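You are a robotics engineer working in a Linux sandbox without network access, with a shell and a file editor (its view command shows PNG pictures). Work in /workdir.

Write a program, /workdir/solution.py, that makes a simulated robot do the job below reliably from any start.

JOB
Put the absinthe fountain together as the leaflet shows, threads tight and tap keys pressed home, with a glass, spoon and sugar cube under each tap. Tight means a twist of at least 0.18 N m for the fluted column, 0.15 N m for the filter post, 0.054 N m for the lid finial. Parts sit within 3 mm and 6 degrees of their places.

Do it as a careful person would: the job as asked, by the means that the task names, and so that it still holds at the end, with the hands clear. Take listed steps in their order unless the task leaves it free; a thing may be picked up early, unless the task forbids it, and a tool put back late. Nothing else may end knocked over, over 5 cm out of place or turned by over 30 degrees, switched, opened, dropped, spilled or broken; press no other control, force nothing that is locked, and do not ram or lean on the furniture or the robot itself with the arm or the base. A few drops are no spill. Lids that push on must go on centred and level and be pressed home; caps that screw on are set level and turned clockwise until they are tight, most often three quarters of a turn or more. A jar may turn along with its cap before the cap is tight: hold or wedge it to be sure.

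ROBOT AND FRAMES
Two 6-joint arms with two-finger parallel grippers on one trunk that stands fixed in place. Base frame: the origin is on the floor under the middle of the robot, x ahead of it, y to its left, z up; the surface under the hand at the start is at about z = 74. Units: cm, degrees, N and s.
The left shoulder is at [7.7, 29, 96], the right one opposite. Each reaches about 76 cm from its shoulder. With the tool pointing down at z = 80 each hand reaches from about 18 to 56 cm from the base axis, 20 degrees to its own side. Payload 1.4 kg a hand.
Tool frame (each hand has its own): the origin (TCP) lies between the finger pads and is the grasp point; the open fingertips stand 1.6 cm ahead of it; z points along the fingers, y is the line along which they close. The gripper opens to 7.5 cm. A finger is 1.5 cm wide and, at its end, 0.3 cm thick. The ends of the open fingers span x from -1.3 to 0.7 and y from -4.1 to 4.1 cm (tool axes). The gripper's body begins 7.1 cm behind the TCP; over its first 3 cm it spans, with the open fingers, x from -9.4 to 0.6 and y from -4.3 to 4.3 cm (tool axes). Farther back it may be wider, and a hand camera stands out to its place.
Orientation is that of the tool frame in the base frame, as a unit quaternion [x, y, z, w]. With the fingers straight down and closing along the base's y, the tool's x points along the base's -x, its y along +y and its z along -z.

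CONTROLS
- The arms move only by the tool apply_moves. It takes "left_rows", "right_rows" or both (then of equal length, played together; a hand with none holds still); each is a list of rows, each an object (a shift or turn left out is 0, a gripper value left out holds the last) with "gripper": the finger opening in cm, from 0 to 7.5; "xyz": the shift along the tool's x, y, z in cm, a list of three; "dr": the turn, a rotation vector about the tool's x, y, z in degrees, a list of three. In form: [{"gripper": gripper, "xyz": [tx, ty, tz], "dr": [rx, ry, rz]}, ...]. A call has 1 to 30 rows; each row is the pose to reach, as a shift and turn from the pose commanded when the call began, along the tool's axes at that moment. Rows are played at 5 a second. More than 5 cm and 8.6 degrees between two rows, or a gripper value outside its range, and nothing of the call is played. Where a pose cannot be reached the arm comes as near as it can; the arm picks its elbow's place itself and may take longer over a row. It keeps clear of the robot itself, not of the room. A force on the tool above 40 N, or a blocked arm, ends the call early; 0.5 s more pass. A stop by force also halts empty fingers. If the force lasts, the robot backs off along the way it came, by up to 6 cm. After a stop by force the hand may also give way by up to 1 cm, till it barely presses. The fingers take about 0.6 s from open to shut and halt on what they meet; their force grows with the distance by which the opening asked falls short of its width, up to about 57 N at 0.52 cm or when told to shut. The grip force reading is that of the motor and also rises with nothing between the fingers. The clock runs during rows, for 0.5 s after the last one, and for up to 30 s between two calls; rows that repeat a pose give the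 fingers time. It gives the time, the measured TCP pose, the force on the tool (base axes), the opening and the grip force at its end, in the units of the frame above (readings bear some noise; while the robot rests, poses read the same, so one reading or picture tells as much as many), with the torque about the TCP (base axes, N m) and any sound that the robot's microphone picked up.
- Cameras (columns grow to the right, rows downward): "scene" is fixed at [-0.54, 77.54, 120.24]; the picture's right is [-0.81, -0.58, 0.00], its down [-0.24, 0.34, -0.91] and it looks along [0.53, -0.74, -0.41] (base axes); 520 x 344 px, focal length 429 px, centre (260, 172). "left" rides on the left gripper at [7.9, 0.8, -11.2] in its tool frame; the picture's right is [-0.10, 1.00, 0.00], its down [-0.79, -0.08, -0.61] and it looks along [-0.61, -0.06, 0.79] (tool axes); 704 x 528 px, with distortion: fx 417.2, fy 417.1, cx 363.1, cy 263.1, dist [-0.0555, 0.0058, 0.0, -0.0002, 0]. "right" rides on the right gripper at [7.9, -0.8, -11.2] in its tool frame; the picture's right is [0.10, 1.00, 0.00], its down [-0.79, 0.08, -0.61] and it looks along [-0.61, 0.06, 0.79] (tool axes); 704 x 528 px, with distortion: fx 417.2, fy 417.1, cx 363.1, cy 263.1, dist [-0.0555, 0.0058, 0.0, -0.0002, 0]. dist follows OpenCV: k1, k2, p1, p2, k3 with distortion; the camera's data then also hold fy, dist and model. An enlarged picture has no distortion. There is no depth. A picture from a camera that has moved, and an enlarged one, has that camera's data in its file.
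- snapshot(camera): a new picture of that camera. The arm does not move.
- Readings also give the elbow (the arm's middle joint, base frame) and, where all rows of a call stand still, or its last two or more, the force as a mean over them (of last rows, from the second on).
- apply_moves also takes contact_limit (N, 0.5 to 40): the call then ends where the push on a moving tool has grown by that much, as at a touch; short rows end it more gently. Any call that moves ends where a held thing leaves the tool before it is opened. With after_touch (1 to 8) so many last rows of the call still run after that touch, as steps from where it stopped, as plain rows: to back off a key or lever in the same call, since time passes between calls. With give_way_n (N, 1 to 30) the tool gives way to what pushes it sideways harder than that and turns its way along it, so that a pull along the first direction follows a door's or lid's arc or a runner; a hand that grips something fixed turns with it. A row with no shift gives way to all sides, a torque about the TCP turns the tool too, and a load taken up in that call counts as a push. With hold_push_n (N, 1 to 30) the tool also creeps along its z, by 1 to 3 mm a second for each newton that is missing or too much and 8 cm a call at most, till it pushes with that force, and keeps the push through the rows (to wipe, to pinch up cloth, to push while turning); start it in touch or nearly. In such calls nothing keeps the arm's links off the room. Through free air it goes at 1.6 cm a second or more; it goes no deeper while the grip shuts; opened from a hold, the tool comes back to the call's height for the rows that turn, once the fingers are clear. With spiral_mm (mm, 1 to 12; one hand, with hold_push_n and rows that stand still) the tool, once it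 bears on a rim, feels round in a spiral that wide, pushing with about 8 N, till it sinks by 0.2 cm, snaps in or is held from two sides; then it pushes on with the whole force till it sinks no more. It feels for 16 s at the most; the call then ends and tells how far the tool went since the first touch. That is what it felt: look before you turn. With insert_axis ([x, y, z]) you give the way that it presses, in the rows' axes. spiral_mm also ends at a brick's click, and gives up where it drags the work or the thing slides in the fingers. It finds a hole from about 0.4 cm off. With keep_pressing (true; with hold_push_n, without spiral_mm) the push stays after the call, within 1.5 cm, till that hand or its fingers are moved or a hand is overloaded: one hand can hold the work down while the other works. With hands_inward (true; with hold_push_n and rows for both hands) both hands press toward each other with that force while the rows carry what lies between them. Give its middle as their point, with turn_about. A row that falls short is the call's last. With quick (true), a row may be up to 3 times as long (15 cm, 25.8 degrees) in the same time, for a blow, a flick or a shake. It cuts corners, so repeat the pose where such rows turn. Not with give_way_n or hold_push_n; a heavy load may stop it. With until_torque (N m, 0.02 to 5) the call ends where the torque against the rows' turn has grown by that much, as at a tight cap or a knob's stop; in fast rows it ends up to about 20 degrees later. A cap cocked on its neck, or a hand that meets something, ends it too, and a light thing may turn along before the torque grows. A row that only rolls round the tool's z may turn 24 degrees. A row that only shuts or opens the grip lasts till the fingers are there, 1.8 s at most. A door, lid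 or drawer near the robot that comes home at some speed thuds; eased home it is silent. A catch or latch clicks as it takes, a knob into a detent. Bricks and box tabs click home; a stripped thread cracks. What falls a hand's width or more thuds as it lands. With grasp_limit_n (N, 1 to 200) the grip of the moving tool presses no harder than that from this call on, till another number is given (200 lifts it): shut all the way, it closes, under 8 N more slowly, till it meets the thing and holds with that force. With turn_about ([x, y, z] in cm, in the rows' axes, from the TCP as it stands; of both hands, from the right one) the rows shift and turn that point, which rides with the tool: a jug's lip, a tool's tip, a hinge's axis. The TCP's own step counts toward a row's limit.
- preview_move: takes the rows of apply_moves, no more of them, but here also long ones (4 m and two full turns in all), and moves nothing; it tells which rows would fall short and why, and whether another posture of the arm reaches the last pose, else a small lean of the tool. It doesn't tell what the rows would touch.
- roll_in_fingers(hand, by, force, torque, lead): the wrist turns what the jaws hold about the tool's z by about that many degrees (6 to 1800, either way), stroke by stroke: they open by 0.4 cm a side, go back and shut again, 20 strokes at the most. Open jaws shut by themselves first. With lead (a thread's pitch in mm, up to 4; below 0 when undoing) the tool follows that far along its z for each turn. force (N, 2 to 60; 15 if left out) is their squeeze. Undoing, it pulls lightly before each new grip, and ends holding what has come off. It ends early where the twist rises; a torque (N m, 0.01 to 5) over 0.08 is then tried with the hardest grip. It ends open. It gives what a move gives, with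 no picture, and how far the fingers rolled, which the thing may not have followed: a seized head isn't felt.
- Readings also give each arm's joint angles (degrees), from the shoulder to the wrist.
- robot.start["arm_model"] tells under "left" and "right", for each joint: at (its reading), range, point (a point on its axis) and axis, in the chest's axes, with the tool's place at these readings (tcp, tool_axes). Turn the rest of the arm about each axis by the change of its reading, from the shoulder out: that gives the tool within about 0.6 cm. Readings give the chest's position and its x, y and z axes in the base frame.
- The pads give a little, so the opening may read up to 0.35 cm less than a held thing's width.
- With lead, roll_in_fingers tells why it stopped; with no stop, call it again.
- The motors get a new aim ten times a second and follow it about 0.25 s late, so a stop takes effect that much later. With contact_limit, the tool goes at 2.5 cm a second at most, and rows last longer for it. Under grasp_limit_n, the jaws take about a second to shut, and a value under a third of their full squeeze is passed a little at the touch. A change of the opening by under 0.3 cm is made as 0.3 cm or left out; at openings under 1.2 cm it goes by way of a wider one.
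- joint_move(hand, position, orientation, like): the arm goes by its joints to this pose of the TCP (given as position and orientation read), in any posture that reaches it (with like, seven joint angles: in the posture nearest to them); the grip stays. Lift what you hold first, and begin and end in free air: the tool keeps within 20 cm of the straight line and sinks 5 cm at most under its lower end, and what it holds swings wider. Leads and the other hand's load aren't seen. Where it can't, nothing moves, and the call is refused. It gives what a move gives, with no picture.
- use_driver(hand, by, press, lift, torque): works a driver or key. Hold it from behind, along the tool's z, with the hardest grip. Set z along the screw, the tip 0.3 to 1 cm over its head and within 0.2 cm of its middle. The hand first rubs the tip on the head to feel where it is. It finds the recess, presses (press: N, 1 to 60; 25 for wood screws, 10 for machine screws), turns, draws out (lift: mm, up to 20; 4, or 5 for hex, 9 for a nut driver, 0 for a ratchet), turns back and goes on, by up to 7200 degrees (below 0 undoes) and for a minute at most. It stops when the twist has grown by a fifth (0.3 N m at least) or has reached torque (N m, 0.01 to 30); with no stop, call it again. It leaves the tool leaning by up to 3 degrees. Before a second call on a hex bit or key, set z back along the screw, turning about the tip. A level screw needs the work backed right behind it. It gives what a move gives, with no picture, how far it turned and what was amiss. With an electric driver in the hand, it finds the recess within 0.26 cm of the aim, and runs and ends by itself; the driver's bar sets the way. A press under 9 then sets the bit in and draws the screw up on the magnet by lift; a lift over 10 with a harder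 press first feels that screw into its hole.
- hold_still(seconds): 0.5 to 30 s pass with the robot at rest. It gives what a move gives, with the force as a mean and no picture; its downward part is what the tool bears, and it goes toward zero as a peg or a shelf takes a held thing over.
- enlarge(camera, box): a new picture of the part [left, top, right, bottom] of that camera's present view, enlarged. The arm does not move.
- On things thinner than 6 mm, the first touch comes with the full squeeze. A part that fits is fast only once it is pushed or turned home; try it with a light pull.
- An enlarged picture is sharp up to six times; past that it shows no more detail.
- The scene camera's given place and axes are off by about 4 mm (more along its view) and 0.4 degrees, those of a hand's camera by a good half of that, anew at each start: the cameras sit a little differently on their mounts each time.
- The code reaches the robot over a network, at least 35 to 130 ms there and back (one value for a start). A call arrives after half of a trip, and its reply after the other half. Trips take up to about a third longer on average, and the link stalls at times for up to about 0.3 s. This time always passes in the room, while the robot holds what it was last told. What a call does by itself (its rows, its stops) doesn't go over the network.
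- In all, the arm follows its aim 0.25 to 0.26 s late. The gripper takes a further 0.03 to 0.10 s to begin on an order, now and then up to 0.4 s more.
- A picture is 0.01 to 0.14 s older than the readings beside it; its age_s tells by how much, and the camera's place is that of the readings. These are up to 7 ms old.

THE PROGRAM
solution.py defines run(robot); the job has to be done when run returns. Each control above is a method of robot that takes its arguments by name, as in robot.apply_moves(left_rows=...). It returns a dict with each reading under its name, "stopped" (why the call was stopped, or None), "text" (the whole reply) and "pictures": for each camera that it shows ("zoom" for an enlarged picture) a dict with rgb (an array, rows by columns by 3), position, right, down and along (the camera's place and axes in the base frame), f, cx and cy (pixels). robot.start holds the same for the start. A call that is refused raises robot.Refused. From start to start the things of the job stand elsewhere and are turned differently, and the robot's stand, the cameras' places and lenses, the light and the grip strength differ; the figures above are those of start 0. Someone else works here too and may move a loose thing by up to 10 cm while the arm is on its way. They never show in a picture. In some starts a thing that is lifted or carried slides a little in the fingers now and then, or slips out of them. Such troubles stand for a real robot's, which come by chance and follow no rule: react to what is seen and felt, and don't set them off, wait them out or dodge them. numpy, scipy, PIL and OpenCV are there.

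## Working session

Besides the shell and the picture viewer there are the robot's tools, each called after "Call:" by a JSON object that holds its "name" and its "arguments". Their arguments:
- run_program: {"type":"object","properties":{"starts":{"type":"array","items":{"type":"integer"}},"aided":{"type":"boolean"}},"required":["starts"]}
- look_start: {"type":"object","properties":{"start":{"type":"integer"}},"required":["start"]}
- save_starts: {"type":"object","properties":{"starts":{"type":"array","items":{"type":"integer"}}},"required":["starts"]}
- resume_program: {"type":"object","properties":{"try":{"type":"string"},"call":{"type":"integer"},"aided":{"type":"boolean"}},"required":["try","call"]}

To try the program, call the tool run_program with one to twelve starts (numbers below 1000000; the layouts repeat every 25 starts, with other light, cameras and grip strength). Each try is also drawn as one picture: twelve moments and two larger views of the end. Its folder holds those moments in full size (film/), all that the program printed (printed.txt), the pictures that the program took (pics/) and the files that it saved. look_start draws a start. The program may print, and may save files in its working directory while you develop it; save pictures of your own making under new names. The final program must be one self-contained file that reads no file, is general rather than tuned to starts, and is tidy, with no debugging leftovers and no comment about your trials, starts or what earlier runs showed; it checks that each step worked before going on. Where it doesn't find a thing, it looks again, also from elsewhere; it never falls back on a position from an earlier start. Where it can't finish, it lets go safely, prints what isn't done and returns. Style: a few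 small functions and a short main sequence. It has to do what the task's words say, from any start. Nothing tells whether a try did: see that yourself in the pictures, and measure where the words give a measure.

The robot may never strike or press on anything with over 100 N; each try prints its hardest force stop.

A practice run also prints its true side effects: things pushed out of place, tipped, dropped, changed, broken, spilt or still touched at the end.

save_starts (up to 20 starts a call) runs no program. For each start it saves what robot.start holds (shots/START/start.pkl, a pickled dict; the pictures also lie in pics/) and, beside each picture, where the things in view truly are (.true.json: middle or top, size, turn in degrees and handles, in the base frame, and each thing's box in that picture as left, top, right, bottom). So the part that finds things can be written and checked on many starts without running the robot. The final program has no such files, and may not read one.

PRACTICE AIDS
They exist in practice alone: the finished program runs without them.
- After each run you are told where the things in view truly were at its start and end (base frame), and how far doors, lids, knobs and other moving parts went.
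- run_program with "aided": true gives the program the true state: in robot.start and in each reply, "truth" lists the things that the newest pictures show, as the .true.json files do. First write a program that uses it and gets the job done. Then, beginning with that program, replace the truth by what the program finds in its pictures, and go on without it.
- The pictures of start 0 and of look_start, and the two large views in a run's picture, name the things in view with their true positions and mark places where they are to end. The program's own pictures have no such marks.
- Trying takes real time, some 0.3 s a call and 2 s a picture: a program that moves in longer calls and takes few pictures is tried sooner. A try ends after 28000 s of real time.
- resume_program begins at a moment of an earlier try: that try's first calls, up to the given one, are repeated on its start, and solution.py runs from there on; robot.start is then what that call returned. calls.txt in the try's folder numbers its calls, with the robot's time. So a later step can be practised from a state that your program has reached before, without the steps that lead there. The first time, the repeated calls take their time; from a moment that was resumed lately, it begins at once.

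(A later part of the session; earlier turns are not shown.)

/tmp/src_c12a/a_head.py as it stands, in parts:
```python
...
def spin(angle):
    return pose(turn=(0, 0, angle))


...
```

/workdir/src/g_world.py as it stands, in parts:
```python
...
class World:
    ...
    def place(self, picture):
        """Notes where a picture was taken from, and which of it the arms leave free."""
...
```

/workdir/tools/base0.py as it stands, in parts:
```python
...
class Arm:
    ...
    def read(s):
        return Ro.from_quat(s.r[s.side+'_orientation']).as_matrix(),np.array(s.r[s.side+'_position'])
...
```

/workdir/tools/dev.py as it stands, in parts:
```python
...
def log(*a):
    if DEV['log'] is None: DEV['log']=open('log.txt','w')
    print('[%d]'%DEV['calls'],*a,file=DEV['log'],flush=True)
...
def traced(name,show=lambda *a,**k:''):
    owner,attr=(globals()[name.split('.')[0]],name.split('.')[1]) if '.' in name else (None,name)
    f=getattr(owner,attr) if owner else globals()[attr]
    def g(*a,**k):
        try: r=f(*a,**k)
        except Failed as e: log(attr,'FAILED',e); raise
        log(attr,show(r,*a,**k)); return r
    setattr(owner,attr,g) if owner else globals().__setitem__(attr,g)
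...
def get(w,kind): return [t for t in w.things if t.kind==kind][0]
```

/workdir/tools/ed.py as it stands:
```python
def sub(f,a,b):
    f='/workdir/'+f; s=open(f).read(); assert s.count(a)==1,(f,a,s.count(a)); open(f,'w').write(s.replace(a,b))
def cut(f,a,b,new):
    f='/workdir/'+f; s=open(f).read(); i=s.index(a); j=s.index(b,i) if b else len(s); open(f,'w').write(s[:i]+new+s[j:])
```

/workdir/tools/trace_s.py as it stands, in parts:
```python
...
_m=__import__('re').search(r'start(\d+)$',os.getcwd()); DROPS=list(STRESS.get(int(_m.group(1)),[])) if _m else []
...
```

```bash
cd /workdir; cat src/k_plan.py; cat tools/sim.py; cat tools/trace_s.py
```

```text
# ---------------------------------------------------------------- choosing grips

class Hold:
    """One way to hold a part: a tool pose in its axes, with the fingertips `depth` beyond that pose's origin.

    It serves for `use`: "fit" (up to the part's place), "move" (about the table) or "grab" (the same, but it
    may shift the part). The tool leaves it backward or `upward`. It may set the part down leaning by up to `tip`.
    A `short` grip can't keep a long part level.
    """

    def __init__(self, T, cost, depth, width, squeeze, spare=2.0, upward=False, tip=0, use="fit", short=False):
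        self.pose = T @ pose((0.45 * depth - 0.22, 0, depth - 1.6))
        self.cost, self.width, self.squeeze, self.opening = cost, width, squeeze, min(WIDE, width + spare)
        self.upward, self.tip, self.use, self.short = upward, tip, use, short

    def fits(self, opening):
        """Whether fingers that have shut to that opening hold the part."""
        return abs(opening - self.width) < (1.6 if self.use == "grab" else 0.45) and opening > 0.2

    def away(self, T, distance=3.5):
        """The tool's pose T, drawn back from the part."""
        return rise(distance) @ T if self.upward else rise(0.15 * distance) @ T @ rise(-distance)


PITCHES = (-60, -52, -44, -35, -25, -18, -10, 0, 8, 14, 18, 22, 26, 30, 33, 36, 38, 40, 42, 44, 46, 48, 51, 55, 60, 66, 74, 84,
           96, 108, 118)


def holds(point, pitches, *details, yaws=(0,), leans=(0,), roll=0, cost=0, **more):
    """Holds of a part at one point; pitches gives the least, the best and the greatest, leans turn round its x."""
    low, best, high = pitches
    return [Hold(pose(point, (aside, 0, 0)) @ aimed((0, 0, 0), yaw, pitch, roll),
                 cost + abs(pitch - best) / 50 + abs(wrap(yaw, 90)) / 80 + abs(aside) / 15, *details, **more)
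            for pitch in PITCHES if low <= pitch <= high for yaw in yaws for aside in leans]


def grabs(height):
    """Holds of any small part from any side, in the axes of the table under it."""
    return [Hold(aimed(height * UP, yaw, pitch), 3 - pitch / 50, 0.5, 2.4, 8, use="grab")
            for pitch in PITCHES[15:25] for yaw in range(0, 360, 15)]


HOLDS = {
    "foot": holds((0, 0, 2.05), (33, 55, 84), 0.6, 2.6, 25),
    "column": holds((0, 0, 10.5), (0, 44, 60), 0.9, 2.8, 30, short=True)
    + holds((0, 0, 13.5), (14, 44, 66), 0.8, 0.76, 40, cost=4, short=True)
    + holds((0, 0, 8.2), (0, 22, 36), 0.9, 2.3, 45, 1.6, cost=1.5),
    "knop": holds((0, 0, 1.15), (36, 55, 84), 0.6, 3.2, 15) + holds((0, 0, 0.8), (0, 18, 26), 0.6, 3.2, 15, cost=1),
    "crosspiece": holds((0, 0, 2.4), (33, 55, 84), 0.7, 3.4, 40, 1.6, yaws=(0, 18, -18, 33, -33))
    + holds((3.4, 0, 2.05), (60, 74, 96), 0.7, 0.76, 50, 1.3, yaws=[180], leans=(20, -20, 38, -38, 52, -52), use="move")
    + holds((3.4, 0, 2.05), (74, 84, 84), 0.7, 0.76, 50, 1.3, yaws=[180], leans=(135, -135), cost=-5, use="move"),
    "gasket": holds((0, 0, 0.5), (36, 51, 84), 0.3, 3.6, 6),
    "bowl": holds((0, 4.3, 8.4), (14, 36, 51), 1.0, 0.5, 25, 1.8, True, yaws=(0, 180)),
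    "post": holds((0, 0, 7.2), (44, 51, 66), 0.5, 2.6, 30, 1.2, True, short=True)
    + holds((0, 0, 7.7), (36, 46, 46), 0.35, 2.6, 30, 1.0, True, cost=1, short=True)
    + holds((0, 0, 6.9), (-60, 22, 26), 0.6, 2.6, 30, 1.3, use="move")
    + holds((0, 0, 6.9), (0, 0, 51), 0.6, 2.6, 30, 1.3, roll=180, use="move"),
    "lid": holds((0, 0, 3.1), (30, 42, 74), 0.6, 1.8, 35, tip=6),
    "finial": holds((0, 0, 0.7), (-25, 14, 40), 0.6, 2.2, 20, 1.6) + grabs(1.2),
    "key": holds((0, 0, 2.25), (-25, 0, 18), 0.35, 2.3, 30, 1.6, yaws=[90]) + grabs(1.05),
    "saucer": holds((0, 0, 1.6), (33, 40, 74), 0.6, 5.8, 15, 1.4, tip=4),
    "glass": holds((0, 0, 7.5), (14, 22, 40), 1.2, 5.9, 12),
    "spoon": holds((8.2, 0, 0.1), (36, 51, 66), 0.7, 1.2, 20, yaws=[180])
    + holds((9, 0, 0.1), (60, 60, 84), 0.7, 1.3, 20, upward=True, yaws=[180], leans=(0, 12, -12), cost=0.4)
    + holds((8.2, 0, 0.1), (74, 96, 118), 0.7, 1.2, 20, 1.3, leans=(0, 12, -12), use="move")
    + holds((5.7, 0, 0.1), (66, 96, 118), 0.7, 1.0, 20, 1.2, leans=(0, 12, -12, 20, -20), cost=1, use="move")
    + holds((0, 0, 0.1), (55, 84, 108), 0.7, 3.3, 20, 1.2, yaws=(0, 180), leans=(0, 10, -10), cost=2, use="move")
    + holds((8.2, 0, 0.1), (74, 96, 118), 0.7, 1.2, 20, 1.3, leans=(34, -34), cost=9, use="move")
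    + holds((6.5, 0, 0.1), (55, 84, 96), 0.15, 1.1, 20, 1.3, yaws=(0, 180), cost=4, use="move"),
    "sugar": holds((-0.2, 0, 1.3), (14, 38, 74), 0.35, 1.6, 6, 1.6, tip=18) + grabs(1.2),
}
# The turns about their axes that leave things the same; the others are round.
PERIODS = {"crosspiece": 180, "key": 180, "sugar": 90, "spoon": 360}
# The tilts at which parts may be put down on the table, if not just upright.
RESTS = {"post": (0, 91), "column": (0, 90), "crosspiece": (0, 90), "finial": (103,), "key": (104,)}
Move = collections.namedtuple("Move", "merit thing arm hold grip place pose")


class Place:
    """A pose for a part in the axes of a base (None: the table); entry is the height at which the two first meet."""

    def __init__(self, base, seat, entry=0.0):
        self.base, self.seat, self.entry = base, seat, entry

    @property
    def pose(self):
        return self.seat if self.base is None else self.base.pose @ self.seat


def over_table(T, opening):
    """Tool poses, raised a little where the fingertips would meet the table."""
    tips = np.array([(x, y * opening / 2, 1.6, 1) for x in (0.75, -0.3) for y in (1, -1)])
    out = T.copy()
    out[..., 2, 3] += np.clip(TABLE + 0.1 - (T[..., 2, :] @ tips.T).min(-1), 0, 0.3)
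    return out


def best_pose(space, hold, poses, costs, opening, lift):
    """At which of some tool poses it is best to be, to draw back and to lift, as (merit, index); None if at none."""
    poses = over_table(poses, opening)
    q = space.arm.postures(np.array([poses, hold.away(poses), rise(lift) @ poses]))
    slack, best = space.arm.slack(q).min(0), None
    bounds = 0.7 * np.log((2 + np.clip(slack, 0, 23)) / 25) - 0.004 * abs(q[0, :, 4] - 90) - costs
    for i in sorted(np.flatnonzero(slack > 1), key=lambda i: -bounds[i]):
        room = 1.2
        for posture, width in zip(q[:, i], (opening, opening, hold.width)):
            if room > 0.2 and (best is None or bounds[i] + np.log(room / 1.2) > best[0]):
                room = min(room, space.room(posture, [width]))
        if room > 0.2 and (best is None or bounds[i] + np.log(room / 1.2) > best[0]):
            best = bounds[i] + np.log(room / 1.2), i
    return best


def leaning(shape, hold, angle):
    """A held part, leaning by that angle with the tool and with its lowest point as low as before."""
    T = pose(turn=hold.pose[:3, 1] * angle)
    return rise(-apply(T, shape.cloud)[:, 2].min()) @ T if angle else T


def ground(shape, T):
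    """The table under the middle of a thing at T, turned as the thing is."""
    return pose((*apply(T, shape.middle)[:2], TABLE), (0, 0, heading(T[:3, 2 if lean(T) > 30 else 0])))


def whim(thing):
    """Some chance in the choices for a thing, so that what went wrong isn't tried the same way again."""
    return RNG.normal(0, 0.2 * min(thing.mishaps, 3))


def ways(spaces, thing, T, choices, lift=2.0, putting=False):
    """For each (arm, hold) that can take or put a thing at about T: the merit, and the thing's pose in T's axes."""
    out, spins = {}, np.array([spin(turn) for turn in range(0, 360, PERIODS.get(thing.kind, 8))])
    for arm, hold in choices:
        if hold.short and lean(T) > 30:
            continue
        turns = (inv(T) @ ground(thing.shape, T))[None] if hold.use == "grab" else spins
        tips = [0, -0.5, -1, 0.5, 1] if putting and hold.tip else [0]
        poses = np.concatenate([turns @ leaning(thing.shape, hold, tip * hold.tip) for tip in tips])
        best = best_pose(spaces[arm], hold, T @ poses @ hold.pose, (hold.cost + np.repeat(np.abs(tips), len(turns))) / 2,
                         hold.width + 0.9 if putting else hold.opening, lift)
        if best:
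            out[arm, hold] = best[0] + whim(thing), poses[best[1]]
    return out


def free_places(world, thing):
    """Places where a thing can be put down for a while: on the table, not behind the plinth; a spoon on a glass or its rest."""
    others = np.concatenate([apply(t.pose, t.shape.cloud) for t in world.things if t is not thing])
    tree, spots, places = cKDTree(others[:, :2]), table_grid(AREA, 2, 0).reshape(-1, 3), []
    if thing.kind == "spoon":
        glasses = [t for t in world.things if t.kind == "glass" and t not in [u.parent for u in world.things if u is not thing]]
        places = [Place(glass, thing.place.seat @ spin(turn)) for glass in glasses for turn in range(0, 360, 15)]
        places += [Place(None, t.home) for t in world.things if t.kind == "spoon"]
        taken = np.r_[others, apply(thing.pose, [(9, 0, 0)])]
        return [p for p in places if np.linalg.norm(taken - apply(p.pose, (9, 0, 0)), axis=1).min() > 3]
    beside, before, _ = apply(inv(world.plinth.pose), spots).T
    spots = spots[(world.top.gap(spots) < 0) & (before > 4 - abs(beside)) & (np.linalg.norm(spots - thing.position, axis=1) > 5)]
    reach = np.min([abs(np.linalg.norm((spots - arm.origin[:3, 3])[:, :2], axis=1) - 42) for arm in world.arms], 0)
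    worth = np.minimum(tree.query(spots[:, :2])[0], 6) - 0.15 * reach - 0.05 * abs(spots[:, 1])
    for _ in range(14 if thing.kind in RESTS else 24):
        spot = spots[np.argmax(worth)]
        worth[np.linalg.norm(spots - spot, axis=1) < 6] = -99
        places += [Place(None, pose(spot, (0, 0, yaw)) @ rest_pose(thing.kind, tilt)) for tilt in RESTS.get(thing.kind, [0])
                   for yaw in range(0, 360 if tilt else PERIODS.get(thing.kind, 1), 30)]
    return [p for p in places if tree.query(apply(p.seat, thing.shape.cloud[::5])[:, :2])[0].min() > 2]


def lift_of(thing):
    """How far a thing has to be lifted to be free."""
    return thing.place.entry + 0.6 if thing.parent is thing.place.base else 2.2 if thing.kind in ("column", "gasket") else 1.3


def spaces_for(world, touching, ignoring=()):
    return {arm: Space(arm, touching=touching, postures=(), ignoring=ignoring) for arm in world.arms}


def plan_move(world, thing, direct=True, ignoring=()):
    """The first move on a thing's best way to its place, with up to two stops (or at least one) for a new grip."""
    goal, spaces = thing.place, spaces_for(world, [thing], ignoring)
    choices = list(itertools.product(world.arms, HOLDS[thing.kind]))
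    start = ways(spaces_for(world, [thing, thing.parent], ignoring), thing, thing.pose, choices, lift_of(thing))
    end = ways(spaces_for(world, [thing, goal.base], ignoring), thing, goal.pose,
               [key for key in choices if key[1].use == "fit"], goal.entry + 0.5, True)
    onward, moves = {key: (value, goal, X) for key, (value, X) in end.items()}, []
    for count in range(3):
        moves += [Move(start[key][0] + value, thing, *key, start[key][1] @ key[1].pose, place, X @ inv(start[key][1]))
                  for key, (value, place, X) in onward.items() if key in start and (direct or count)]
        if count == 2 or not start or any(move.merit > (-3, -8)[count] for move in moves):
            return max(moves, key=lambda move: move.merit, default=None)
        later = dict(sorted(onward.items(), key=lambda x: -x[1][0])[:24])
        worth = {stop: max((value + later[key][0] - 1.5 for key, (value, _) in ways(spaces, thing, stop.pose, later).items()),
                           default=-99) for stop in free_places(world, thing)}
        wanted, onward = sorted(start, key=lambda key: -start[key][0])[:24], {}
        wanted += [key for key in choices if key[1].use != "grab" and key not in wanted and count == 0]
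        for stop in [stop for stop in sorted(worth, key=worth.get, reverse=True)[:24] if worth[stop] > -99]:
            for key, (value, X) in ways(spaces, thing, stop.pose, wanted, putting=True).items():
                if key not in onward or value + worth[stop] > onward[key][0]:
                    onward[key] = value + worth[stop], stop, X


def next_move(world, thing, direct=True):
    """The next move of a thing toward its place or, if another part is on it or in the way, of that part."""
    for load in world.things:
        if load.parent is thing:
            return next_move(world, load, False)
    move, others = plan_move(world, thing, direct), [t for t in world.loose if t is not thing]
    if move is None or move.merit < -7:
        free = plan_move(world, thing, direct, others)
        if free and others and (move is None or free.merit > move.merit + 2):
            tools = [thing.pose @ free.grip, free.place.pose @ free.pose @ free.grip]
            tree = cKDTree(np.concatenate([apply(X, shape.cloud) for T in tools for near in (T, free.hold.away(T))
                                           for shape, X in free.arm.bodywork(free.arm.solve(near))]))
            move = plan_move(world, min(others, key=lambda t: tree.query(points_of(t))[0].min()), False) or move
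    if move is None:
        raise Blocked(f"found no way to move the {thing.kind}")
    return move


def shut_off(world, thing):
    """Whether the parts that come before a thing will make it hard to reach."""
    earlier = world.loose[:world.loose.index(thing)]
    was = [(t.parent, t.local) for t in earlier]
    for t in earlier:
        t.parent, t.local = t.place.base, t.place.seat
    spaces = spaces_for(world, [thing], [t for t in world.loose if t not in earlier + [thing]])
    found = ways(spaces, thing, thing.pose, itertools.product(world.arms, HOLDS[thing.kind]))
    for t, (parent, local) in zip(earlier, was):
        t.parent, t.local = parent, local
    return bool(earlier) and all(value + hold.cost / 2 < -1.2 for (_, hold), (value, _) in found.items())


def watch(world, worker, subjects, point, tools):
    """Takes the other arm out of the way of some tool poses, to where it sees a point on the subjects from aside of the first."""
    arm, postures = worker.other, [q for q in map(worker.solve, tools) if q is not None]
    space, ahead = Space(arm, postures=postures), unit(point - (tools[0] @ worker.camera.local)[:3, 3])
    solids = [(t.shape, t.pose) for t in world.things if t not in subjects] + worker.bodywork(postures[0])

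    def worth(T):
        q = arm.solve(T)
        if q is None or space.room(q) < 4:
            return 0
        seen, ray = sight(arm.camera, T @ arm.camera.local, point + 0.3 * UP, solids)
        return seen * (0.1 + norm(np.cross(ray, ahead))) * (0.6 + 0.4 * norm(ray[:2]))

    rated = sorted(((worth(T), T) for T in lookouts(arm, point, (12, 25, 40), (26, 34, 42))), key=lambda x: -x[0])
    if rated and worth(arm.tool.pose) > 0.85 * rated[0][0]:
        return
    for tried, T in enumerate([T for value, T in rated[:1] + rated[:40:5] if value > 0.3]):
        with contextlib.suppress(Failed):
            if tried or Space(arm).room(arm.solve(T)) < 3.5:
                world.park(arm if tried > 1 else worker)
            return arm.travel(T, 0)
    world.park(arm)
# offline whole job with ideal arms and eyes: sim.py LAYOUT..
exec(open('/workdir/tools/lib.py').read())
import traceback
OUT=[]; V=os.environ.get('V')
def say(*a):
    OUT.append(' '.join(map(str,a)))
    if V: print(*a,flush=True)
class Unp(pickle.Unpickler):
    def persistent_load(s,k): return None if k=='robot' else SHAPES.get(k)
    def find_class(s,m,n): return globals()[n] if n in ('World','Arm','Body','Joints','Filter','Picture','Place','Hold','Hull','Move') else super().find_class(m,n)
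def jump(arm,q,opening=None):
    for _ in range(2): arm.tool.sense(arm.tool.reading_for(q))
    if opening is not None: arm.opening=arm.hold.width if opening==0 and arm.hold else opening
    A,B=(np.concatenate([apply(T,s.cloud) for s,T in a.bodywork()]) for a in arm.world.arms); d=cKDTree(A).query(B,distance_upper_bound=3)[0].min()
    if d<1.5 and hasattr(arm.world,'tag'): say('ARMS %.1f'%d,arm.name,arm.world.tag,'/'.join(f.name for f in traceback.extract_stack()[-7:-2]),';')
    arm.state=(arm.tool.read,arm.opening); return {'text':'snap'}
Arm.follow=lambda arm,path,push=0,opening=None,*a,**k:jump(arm,path[-1],opening)
Arm.grip=lambda arm,opening,*a,**k:jump(arm,arm.tool.angles,opening)
Arm.trim=lambda *a:None
def look(w,cameras,things,focus):
    ok=any(len(w.shown(c,focus)[0])>.2*len(focus) for c in cameras)
    return dict.fromkeys(things,1.*ok)
World.look=look
has_stayed=lambda w,t:True
def stroke(arm,thing,arc,*a):
    arc_path(arm,thing,arc); thing.local=thing.place.seat.copy(); return True
def find_again(w,thing):
    with w.aloft(): n=len(list(w.circle_round([thing],ground(thing.shape,thing.pose)[:3,3],5)))
    if n<5: say('views',n)
    if thing.parent is None: G=ground(thing.shape,thing.pose); thing.local=G@pose((*RNG.normal(0,.6,2),0),(0,0,RNG.normal(0,float(os.environ.get('YAW',20)))))@inv(G)@thing.local
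_carry=carry
def carry(w,p):
    tag='%s:%s%s'%(p.thing.kind[:4],p.arm.name[0],'G' if p.hold.use=='grab' else '%.0f'%np.degrees(np.arcsin(-p.hold.pose[2,2])))+('/%.0f'%p.merit)+('' if p.place is p.thing.place else '>')
    if V or p.merit<-2.5 or p.place is not p.thing.place: say(tag)
    w.tag=tag; _carry(w,p)
_recover=recover
def recover(w,m):
    if 'rolled' not in str(m): say('!!',getattr(w,'tag',''),m,'/'.join(f.name for f in traceback.extract_tb(m.__traceback__)[2:] if f.name!='carry'),';')
    _recover(w,m)
_print=print
def print(*a,**k):
    if a[0]!='Trouble:': _print(*a,**k)
def world_of(s):
    w=Unp(open(f'/workdir/tmp/world{s}.pkl','rb')).load(); w.wary=False; w.loose=[]
    if s==15: c=[t for t in w.things if t.kind=='column'][0]; r=[t for t in w.things if t.kind=='rack'][0]; c.local=pose((35.18,26.53,TABLE),(0,0,93.6))@rest_pose('column',94.3,1.1)
    for a in w.arms: jump(a,a.solve(mirrored(a.side,*PARKED)),0)
    assign_places(w); return w
def go(s):
    global RNG; RNG=np.random.default_rng(int(os.environ.get('SEED',0))); OUT.clear(); t=time.time(); w=world_of(s)
    try: clear_ways(w); say('|'); assemble(w); [w.park(a) for a in w.arms]; res='OK'
    except Failed as e: res='FAILED %s'%e; pickle.dump([(t.kind,t.pose) for t in w.things],open(f'/workdir/tmp/fail{s}.pkl','wb'))
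    o=[k+('x%d'%n if n>1 else '') for k,n in((k,len(list(g))) for k,g in itertools.groupby(OUT))]
    print(s,res,'%.0fs'%(time.time()-t),' '.join(o)[:900],flush=True); return w
if __name__=='__main__':
    for s in map(int,sys.argv[1:]): go(s)
# practice only: opens the fingers on the way, to exercise the recovery code
STRESS={25:['knop','lid','sugar','spoon'],27:['column','key','saucer'],28:['foot','post','finial','spoon'],
        30:['crosspiece','gasket','sugar'],32:['column','knop','key'],34:['crosspiece','post','finial']}
_m=__import__('re').search(r'start(\d+)$',os.getcwd()); DROPS=list(STRESS.get(int(_m.group(1)),[])) if _m else []
_rs=np.random.default_rng(int(_m.group(1)) if _m else 0)
_follow_s=Arm.follow
def follow_s(arm,path,*a,**k):
    if arm.held is not None and arm.held.kind in DROPS and len(path)>9 and any(f.name=='travel' for f in traceback.extract_stack()):
        DROPS.remove(arm.held.kind); n=int(_rs.integers(2,9))
        _follow_s(arm,path[:n]); log('STRESS drop',arm.held.kind,'from',arm.held.position,'rows',n)
        arm.play([arm.command]*3,min(WIDE,arm.opening+2.5))
        raise Lost(arm.held,"a thing slipped from the fingers")
    return _follow_s(arm,path,*a,**k)
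Arm.follow=follow_s
```

```bash
cd /workdir; export OMP_NUM_THREADS=1 OPENBLAS_NUM_THREADS=1; (python3 tools/sim.py 0 3 5 7 > /tmp/simA.txt 2>&1 &) ; python3 tools/sim.py 1 9 14 19 > /tmp/simB.txt 2>&1; sleep 20; cat /tmp/simA.txt /tmp/simB.txt; cat tools/dev.py; ls tools tmp | head -150
```

```text
Traceback (most recent call last):
  File "/workdir/tools/sim.py", line 55, in <module>
    for s in map(int,sys.argv[1:]): go(s)
                                    ~~^^^
  File "/workdir/tools/sim.py", line 50, in go
    try: clear_ways(w); say('|'); assemble(w); [w.park(a) for a in w.arms]; res='OK'
                                  ~~~~~~~~^^^
  File "/workdir/src/r_job.py", line 171, in assemble
    if attempt(world, mount, world.loose[0]):
       ~~~~~~~^^^^^^^^^^^^^^^^^^^^^^^^^^^^^^
  File "/workdir/src/r_job.py", line 141, in attempt
    return step(world, part)
  File "/workdir/src/r_job.py", line 73, in mount
    square_up(world, next(t for t in world.parts if t.kind == "crosspiece"))
    ~~~~~~~~~^^^^^^^^^^^^^^^^^^^^^^^^^^^^^^^^^^^^^^^^^^^^^^^^^^^^^^^^^^^^^^^
  File "/workdir/src/m_hands.py", line 340, in square_up
    if abs(skew(world, crosspiece, 4)) < 1.5:
           ~~~~^^^^^^^^^^^^^^^^^^^^^^
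  File "/workdir/src/m_hands.py", line 334, in skew
    inspect(world, world.cameras, crosspiece)
                   ^^^^^^^^^^^^^
AttributeError: 'World' object has no attribute 'cameras'
Traceback (most recent call last):
  File "/workdir/tools/sim.py", line 55, in <module>
    for s in map(int,sys.argv[1:]): go(s)
                                    ~~^^^
  File "/workdir/tools/sim.py", line 50, in go
    try: clear_ways(w); say('|'); assemble(w); [w.park(a) for a in w.arms]; res='OK'
                                  ~~~~~~~~^^^
  File "/workdir/src/r_job.py", line 171, in assemble
    if attempt(world, mount, world.loose[0]):
       ~~~~~~~^^^^^^^^^^^^^^^^^^^^^^^^^^^^^^
  File "/workdir/src/r_job.py", line 141, in attempt
    return step(world, part)
  File "/workdir/src/r_job.py", line 73, in mount
    square_up(world, next(t for t in world.parts if t.kind == "crosspiece"))
    ~~~~~~~~~^^^^^^^^^^^^^^^^^^^^^^^^^^^^^^^^^^^^^^^^^^^^^^^^^^^^^^^^^^^^^^^
  File "/workdir/src/m_hands.py", line 340, in square_up
    if abs(skew(world, crosspiece, 4)) < 1.5:
           ~~~~^^^^^^^^^^^^^^^^^^^^^^
  File "/workdir/src/m_hands.py", line 334, in skew
    inspect(world, world.cameras, crosspiece)
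                   ^^^^^^^^^^^^^
AttributeError: 'World' object has no attribute 'cameras'
exec(open('/workdir/tools/lib.py').read())
import traceback, io
DEV=dict(calls=0,pics=0,log=None,t0=time.time(),rt=0,truth=None,save=True,last=None,names=[],yaws={})
def log(*a):
    if DEV['log'] is None: DEV['log']=open('log.txt','w')
    print('[%d]'%DEV['calls'],*a,file=DEV['log'],flush=True)
class Rec:
    def __init__(s,robot): s.r=robot; s.start=robot.start; s.Refused=robot.Refused
    def __getattr__(s,n):
        def f(**k):
            t=time.time()
            try: r=getattr(s.r,n)(**k)
            finally: DEV['calls']+=1; DEV['rt']+=time.time()-t
            if 'truth' in r: DEV['truth']=r['truth']['things'] if isinstance(r['truth'],dict) else r['truth']
            if 'truth' in r:
                y={t['name'].split()[-1]:t['yaw'] for t in DEV['truth'] if t['centre'][2]>86.3 and t['name'].split()[-1] in('column','crosspiece','lid','post','finial') or 'plinth' in t['name']}
                ch={k:v for k,v in y.items() if DEV.setdefault('yaws',{}).get(k)!=v}; DEV['yaws'].update(y)
                if ch: log('YAW',ch)
            if 'until_torque' in k: log('TORQUE',[(a,r[a+'_torque'][2]) for a in('left','right') if a+'_rows' in k],r['stopped'])
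            if n in('snapshot','enlarge'):
                DEV['pics']+=1
            else:
                DEV['last']=r
                for line in r['text'].splitlines():
                    if any(w in line.lower() for w in('sound','heard','click','thud','crack','stopp','out of reach','leant')): log('TEXT',line)
            return r
        return f
class Pick(pickle.Pickler):
    def persistent_id(s,o):
        if isinstance(o,Shape): return ([k for k,v in SHAPES.items() if v is o]+['none'])[0]
        if isinstance(o,Rec): return 'robot'
class Unp(pickle.Unpickler):
    def persistent_load(s,k): return s.robot if k=='robot' else SHAPES.get(k)
    def find_class(s,m,n): return globals()[n] if n in ('World','Arm','Body','Joints','Filter','Picture','Place','Hold','Hull','Move') else super().find_class(m,n)
def checkpoint(w,name):
    import types
    m=sys.modules.setdefault(World.__module__,types.ModuleType(World.__module__))
    for c in(World,Arm,Body,Joints,Filter,Picture,Place,Hold,Hull,Move): setattr(m,c.__name__,c)
    key=tuple(round(float(v),2) for a in('left','right') for v in DEV['last'][a+'_position'])
    with open('ck_%s_%d.pkl'%(name,DEV['calls']),'wb') as f: pickle.dump((key,DEV['calls'],DEV['last']['time_s']),f); Pick(f).dump(w)
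    log('CHECKPOINT',name)
def patch(w):
    w.wary=False; w.cameras=[w.scene]+[a.camera for a in w.arms]
    for a in w.arms: a.state=(a.tool.read,a.opening); a.trimmed=getattr(a,'trimmed',a.tool.angles)
    for t in w.things: t.home=getattr(t,'home',t.pose)
    for t in w.things: t.steps=getattr(t,'steps',0)
    if not hasattr(w,'parts'):
        for t in w.things: t.mishaps=0
        for a in w.arms: a.hold=None
        w.parts=[t for k,*_ in LEAFLET for t in sorted(w.things,key=lambda t:(t in w.loose,w.loose.index(t) if t in w.loose else 0)) if t.kind==k]
    return w
def resume(robot):
    key=np.array([v for a in('left','right') for v in robot.start.get(a+'_position',[0]*3)])
    for p in sorted(glob.glob('/workdir/runs/*/ck_*.pkl'),reverse=True):
        with open(p,'rb') as f:
            k,n,t=pickle.load(f)
            if abs(key-k).max()<.05:
                u=Unp(f); u.robot=robot; w=patch(u.load()); DEV['calls']=n; DEV['last']=robot.start; print('resumed',p[14:]); return w
    raise SystemExit('no checkpoint')
def mark(w,name):
    r=w.robot.hold_still(seconds=.5)
    for a in w.arms: a.sense(r)
    checkpoint(w,name)
_measure=World.measure
def measure(w,picture,thing,*a,**k):
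    before=inv(picture.camera.pose)@thing.pose
    fit=_measure(w,picture,thing,*a,**k); fit.used=fit.score>SEEN
    if not hasattr(picture,'free') and DEV['save']:
        if not hasattr(picture,'im'): picture.im=bgr(picture); picture.n=DEV['calls']; picture.fits=[]
        bl=w.blockers(picture.camera,thing)
        px=visible_edges(picture,thing.shape,fit.pose,bl)[0]
        for u in px: cv2.circle(picture.im,tuple((u*16).astype(int)),22,(0,255,0) if fit.used else (0,0,255),-1,cv2.LINE_AA,4)
        os.makedirs('ov',exist_ok=True); cv2.imwrite('ov/%04d.jpg'%picture.n,picture.im)
        d=apply(fit.pose,thing.shape.middle)-apply(before,thing.shape.middle)
        log('  see',picture.camera.kind,thing.kind,'%.2f/%.2f n=%d'%(fit.score,fit.least,len(px)),'shift',d,'turn %.1f'%norm(fit.twist[:3]))
        picture.fits.append((thing.kind,fit.pose,fit.score,[(t.kind,inv(picture.camera.pose)@t.pose) for t in w.things if t is not thing],[T for s,T in bl[-11:]]))
        with open('ov/%04d.pkl'%picture.n,'wb') as f: pickle.dump(dict(f=picture.f,centre=picture.centre,warp=picture.warp,cam=picture.camera.kind,pose=picture.camera.pose,fits=picture.fits,jpg=cv2.imencode('.jpg',picture.rgb,[1,95])[1]),f)
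    return fit
World.measure=measure
def traced(name,show=lambda *a,**k:''):
    owner,attr=(globals()[name.split('.')[0]],name.split('.')[1]) if '.' in name else (None,name)
    f=getattr(owner,attr) if owner else globals()[attr]
    def g(*a,**k):
        try: r=f(*a,**k)
        except Failed as e: log(attr,'FAILED',e); raise
        log(attr,show(r,*a,**k)); return r
    setattr(owner,attr,g) if owner else globals().__setitem__(attr,g)
def miss(arm,goal): return 'miss %s %.1fdeg'%(arm.tool.pose[:3,3]-goal[:3,3],norm(turn_of(inv(goal)@arm.tool.pose)))
traced('Arm.slide',lambda r,arm,goal,*a,**k:'%s %s %s F%s'%(arm.name,miss(arm,goal),a,np.array(r[arm.name+'_ft_force'])))
traced('Arm.travel',lambda r,arm,goal,*a,**k:'%s to %s %s'%(arm.name,goal[:3,3],miss(arm,goal)))
traced('Arm.grip',lambda r,arm,*a,**k:'%s %s -> %.2f %.1fN'%(arm.name,a,arm.opening,DEV['last'][arm.name+'_grasp_force']))
for _f in sorted(glob.glob('/workdir/tools/trace*.py')): exec(open(_f).read())
def begin(robot):
    robot=Rec(robot)
    if robot.start.get('time_s',1)>0: return resume(robot)
    w=World(robot); find_things(w)
    r=robot.hold_still(seconds=.5)
    for a in w.arms: a.sense(r)
    assign_places(w); log('stock',[(t.kind,np.round(t.position,1).tolist(),round(lean(t.pose))) for t in w.things])
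    checkpoint(w,'stock'); return w
_print=print
def print(*a,**k):
    if a and str(a[0])=='Trouble:': DEV.setdefault('troubles',[]).append(str(a[1]))
    else: _print(*a,**k)
def guard(f):
    def run(robot):
        try: f(begin(robot))
        except Failed as e: print('FAILED',e); log(traceback.format_exc())
        import resource
        print(dict(collections.Counter(t for t in DEV.get('troubles',[]) if 'rolled' not in t)))
        print('calls',DEV['calls'],'pics',DEV['pics'],'real %.0f robot %.0f cpu %.0f mem %.0f'%(time.time()-DEV['t0'],DEV['rt'],time.process_time(),resource.getrusage(0).ru_maxrss/1e3))
    return run
def whole(w):
    if not getattr(w,'fetched',0):
        clear_ways(w); log('FETCHED')
        w.fetched=1
    assemble(w)
    w.stand_back()
    print('END',[t.kind for t in w.loose]); mark(w,'end')
def get(w,kind): return [t for t in w.things if t.kind==kind][0]
tmp:
a.png
al
align.pkl
b.png
b1.py
boot.py
c.png
crop.py
cy.py
det.py
det.txt
det0.pkl
det0.png
det1.pkl
det1.png
det10.pkl
det10.png
det11.pkl
det11.png
det12.pkl
det12.png
det13.pkl
det13.png
det14.pkl
det14.png
det15.pkl
det15.png
det16.pkl
det16.png
det18.pkl
det18.png
det19.pkl
det19.png
det2.pkl
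det2.png
det3.pkl
det3.png
det34.pkl
det34.png
det4.pkl
det4.png
det42.pkl
det42.png
det5.pkl
det5.png
det6.pkl
det6.png
det7.pkl
det7.png
det8.pkl
det8.png
dev_all.py
exp14.py
f15.py
f15b.py
f7.py
fail14.pkl
fail15.pkl
fail4.pkl
fail8.pkl
g1.py
g2.py
id.py
id2.py
k1.py
k2.py
l8.png
l8.py
m.jpg
m.png
m2.png
maps.py
mask_left.png
mask_right.png
mem1.py
p0.txt
p1.txt
p2.txt
pl1.py
plan.py
q15.py
q30.py
reach.py
restock.txt
s1.py
s6.py
sc0.png
sc1.png
simA.txt
simB.txt
slab.py
slide.py
sp.py
sp2.py
st.py
su.py
su2.py
surv.py
t1.py
top.py
top2.py
tri.py
trk.py
tx.py
w1.py
w2.py
w3.py
why1.py
wide.py
world0.pkl
world1.pkl
world10.pkl
world11.pkl
world12.pkl
world13.pkl
world14.pkl
world15.pkl
world16.pkl
world17.pkl
world18.pkl
world19.pkl
world2.pkl
world3.pkl
world4.pkl
world5.pkl
world6.pkl
world7.pkl
world8.pkl
world9.pkl
y1.py
y14.png
y15.png
y2.py
y3.png
y4.png

tools:
__pycache__
align.py
ba.py
ba2.py
base0.py
brief.sh
build.py
cal.py
camfit.py
ck.py
dev.py
ed.py
```

```bash
cd /workdir; export OMP_NUM_THREADS=1 OPENBLAS_NUM_THREADS=1
python3 - <<'E'
exec(open('tools/ed.py').read())
sub('tools/sim.py',"w.wary=False; w.loose=[]\n","w.wary=False; w.loose=[]; w.cameras=[w.scene]+[a.camera for a in w.arms]\n")
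sub('tools/sim.py',"_print=print\n","""_square_up=square_up
def square_up(w,c):
    if os.environ.get('SKEW') and not getattr(w,'skewed',0): w.skewed=1; c.local=c.local@spin(4); w.tag='square'
    _square_up(w,c)
_print=print
""")
E
(SKEW=1 python3 tools/sim.py 0 3 5 7 > /tmp/simA.txt 2>&1 &) ; SKEW=1 python3 tools/sim.py 1 9 14 19 > /tmp/simB.txt 2>&1; sleep 20; cat /tmp/simA.txt /tmp/simB.txt
```

```text
0 OK 118s suga:l46/-2> | glas:r26/-2> post:l-0/-4> post:l22/-2> glas:r22/-2> fini:rG/-4> spoo:r66/-2> suga:rG/-7>
3 OK 51s | post:l26/-4> key:lG/-5> spoo:r74/-3 spoo:r70/-3
5 OK 77s | suga:r55/-3> post:l22/-3> key:lG/-4> suga:r74/-3>
1 OK 42s | post:l22/-6> key:lG/-4> spoo:r72/-2>x2
9 OK 68s suga:r42/-2> | post:r-18/-5> post:l22/-3> key:lG/-4> glas:r26/-3> sauc:r40/-3>
14 OK 71s | cros:l65/-3> post:l22/-3> key:lG/-5> spoo:r58/-3 spoo:r65/-9> suga:rG/-5>
19 OK 73s | post:r22/-3> fini:rG/-4> key:lG/-5> key:l-18/-4> key:l-10/-3 spoo:r70/-3
```

```bash
cd /workdir; cat >> tools/trace_s.py <<'E'
# practice only: sets the crosspiece askew, to exercise square_up
SKEWS={52:5,56:-6}; _skew=SKEWS.get(int(_m.group(1)) if _m else 0,0)
_assign_s=assign_places
def assign_places(w):
    _assign_s(w)
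    if _skew: c=[t for t in w.things if t.kind=='crosspiece'][0]; c.place.seat=c.place.seat@spin(_skew); w.unskew=_skew
_square_s=square_up
def square_up(w,c):
    if getattr(w,'unskew',0): c.place.seat=c.place.seat@spin(-w.unskew); w.unskew=0; log('STRESS skew')
    _square_s(w,c)
traced('skew',lambda r,*a:'%.2f'%r)
E
cat solution.py; ls tools/trace*; pgrep -af mem.log | head -3; df -h /workdir | tail -1; du -sh runs
```

```text
exec(open('/workdir/tools/dev.py').read())
run=guard(whole)
tools/trace.py
tools/trace_j.py
tools/trace_s.py
/dev/vda        252G   18G   64G  22% /
16G	runs
```

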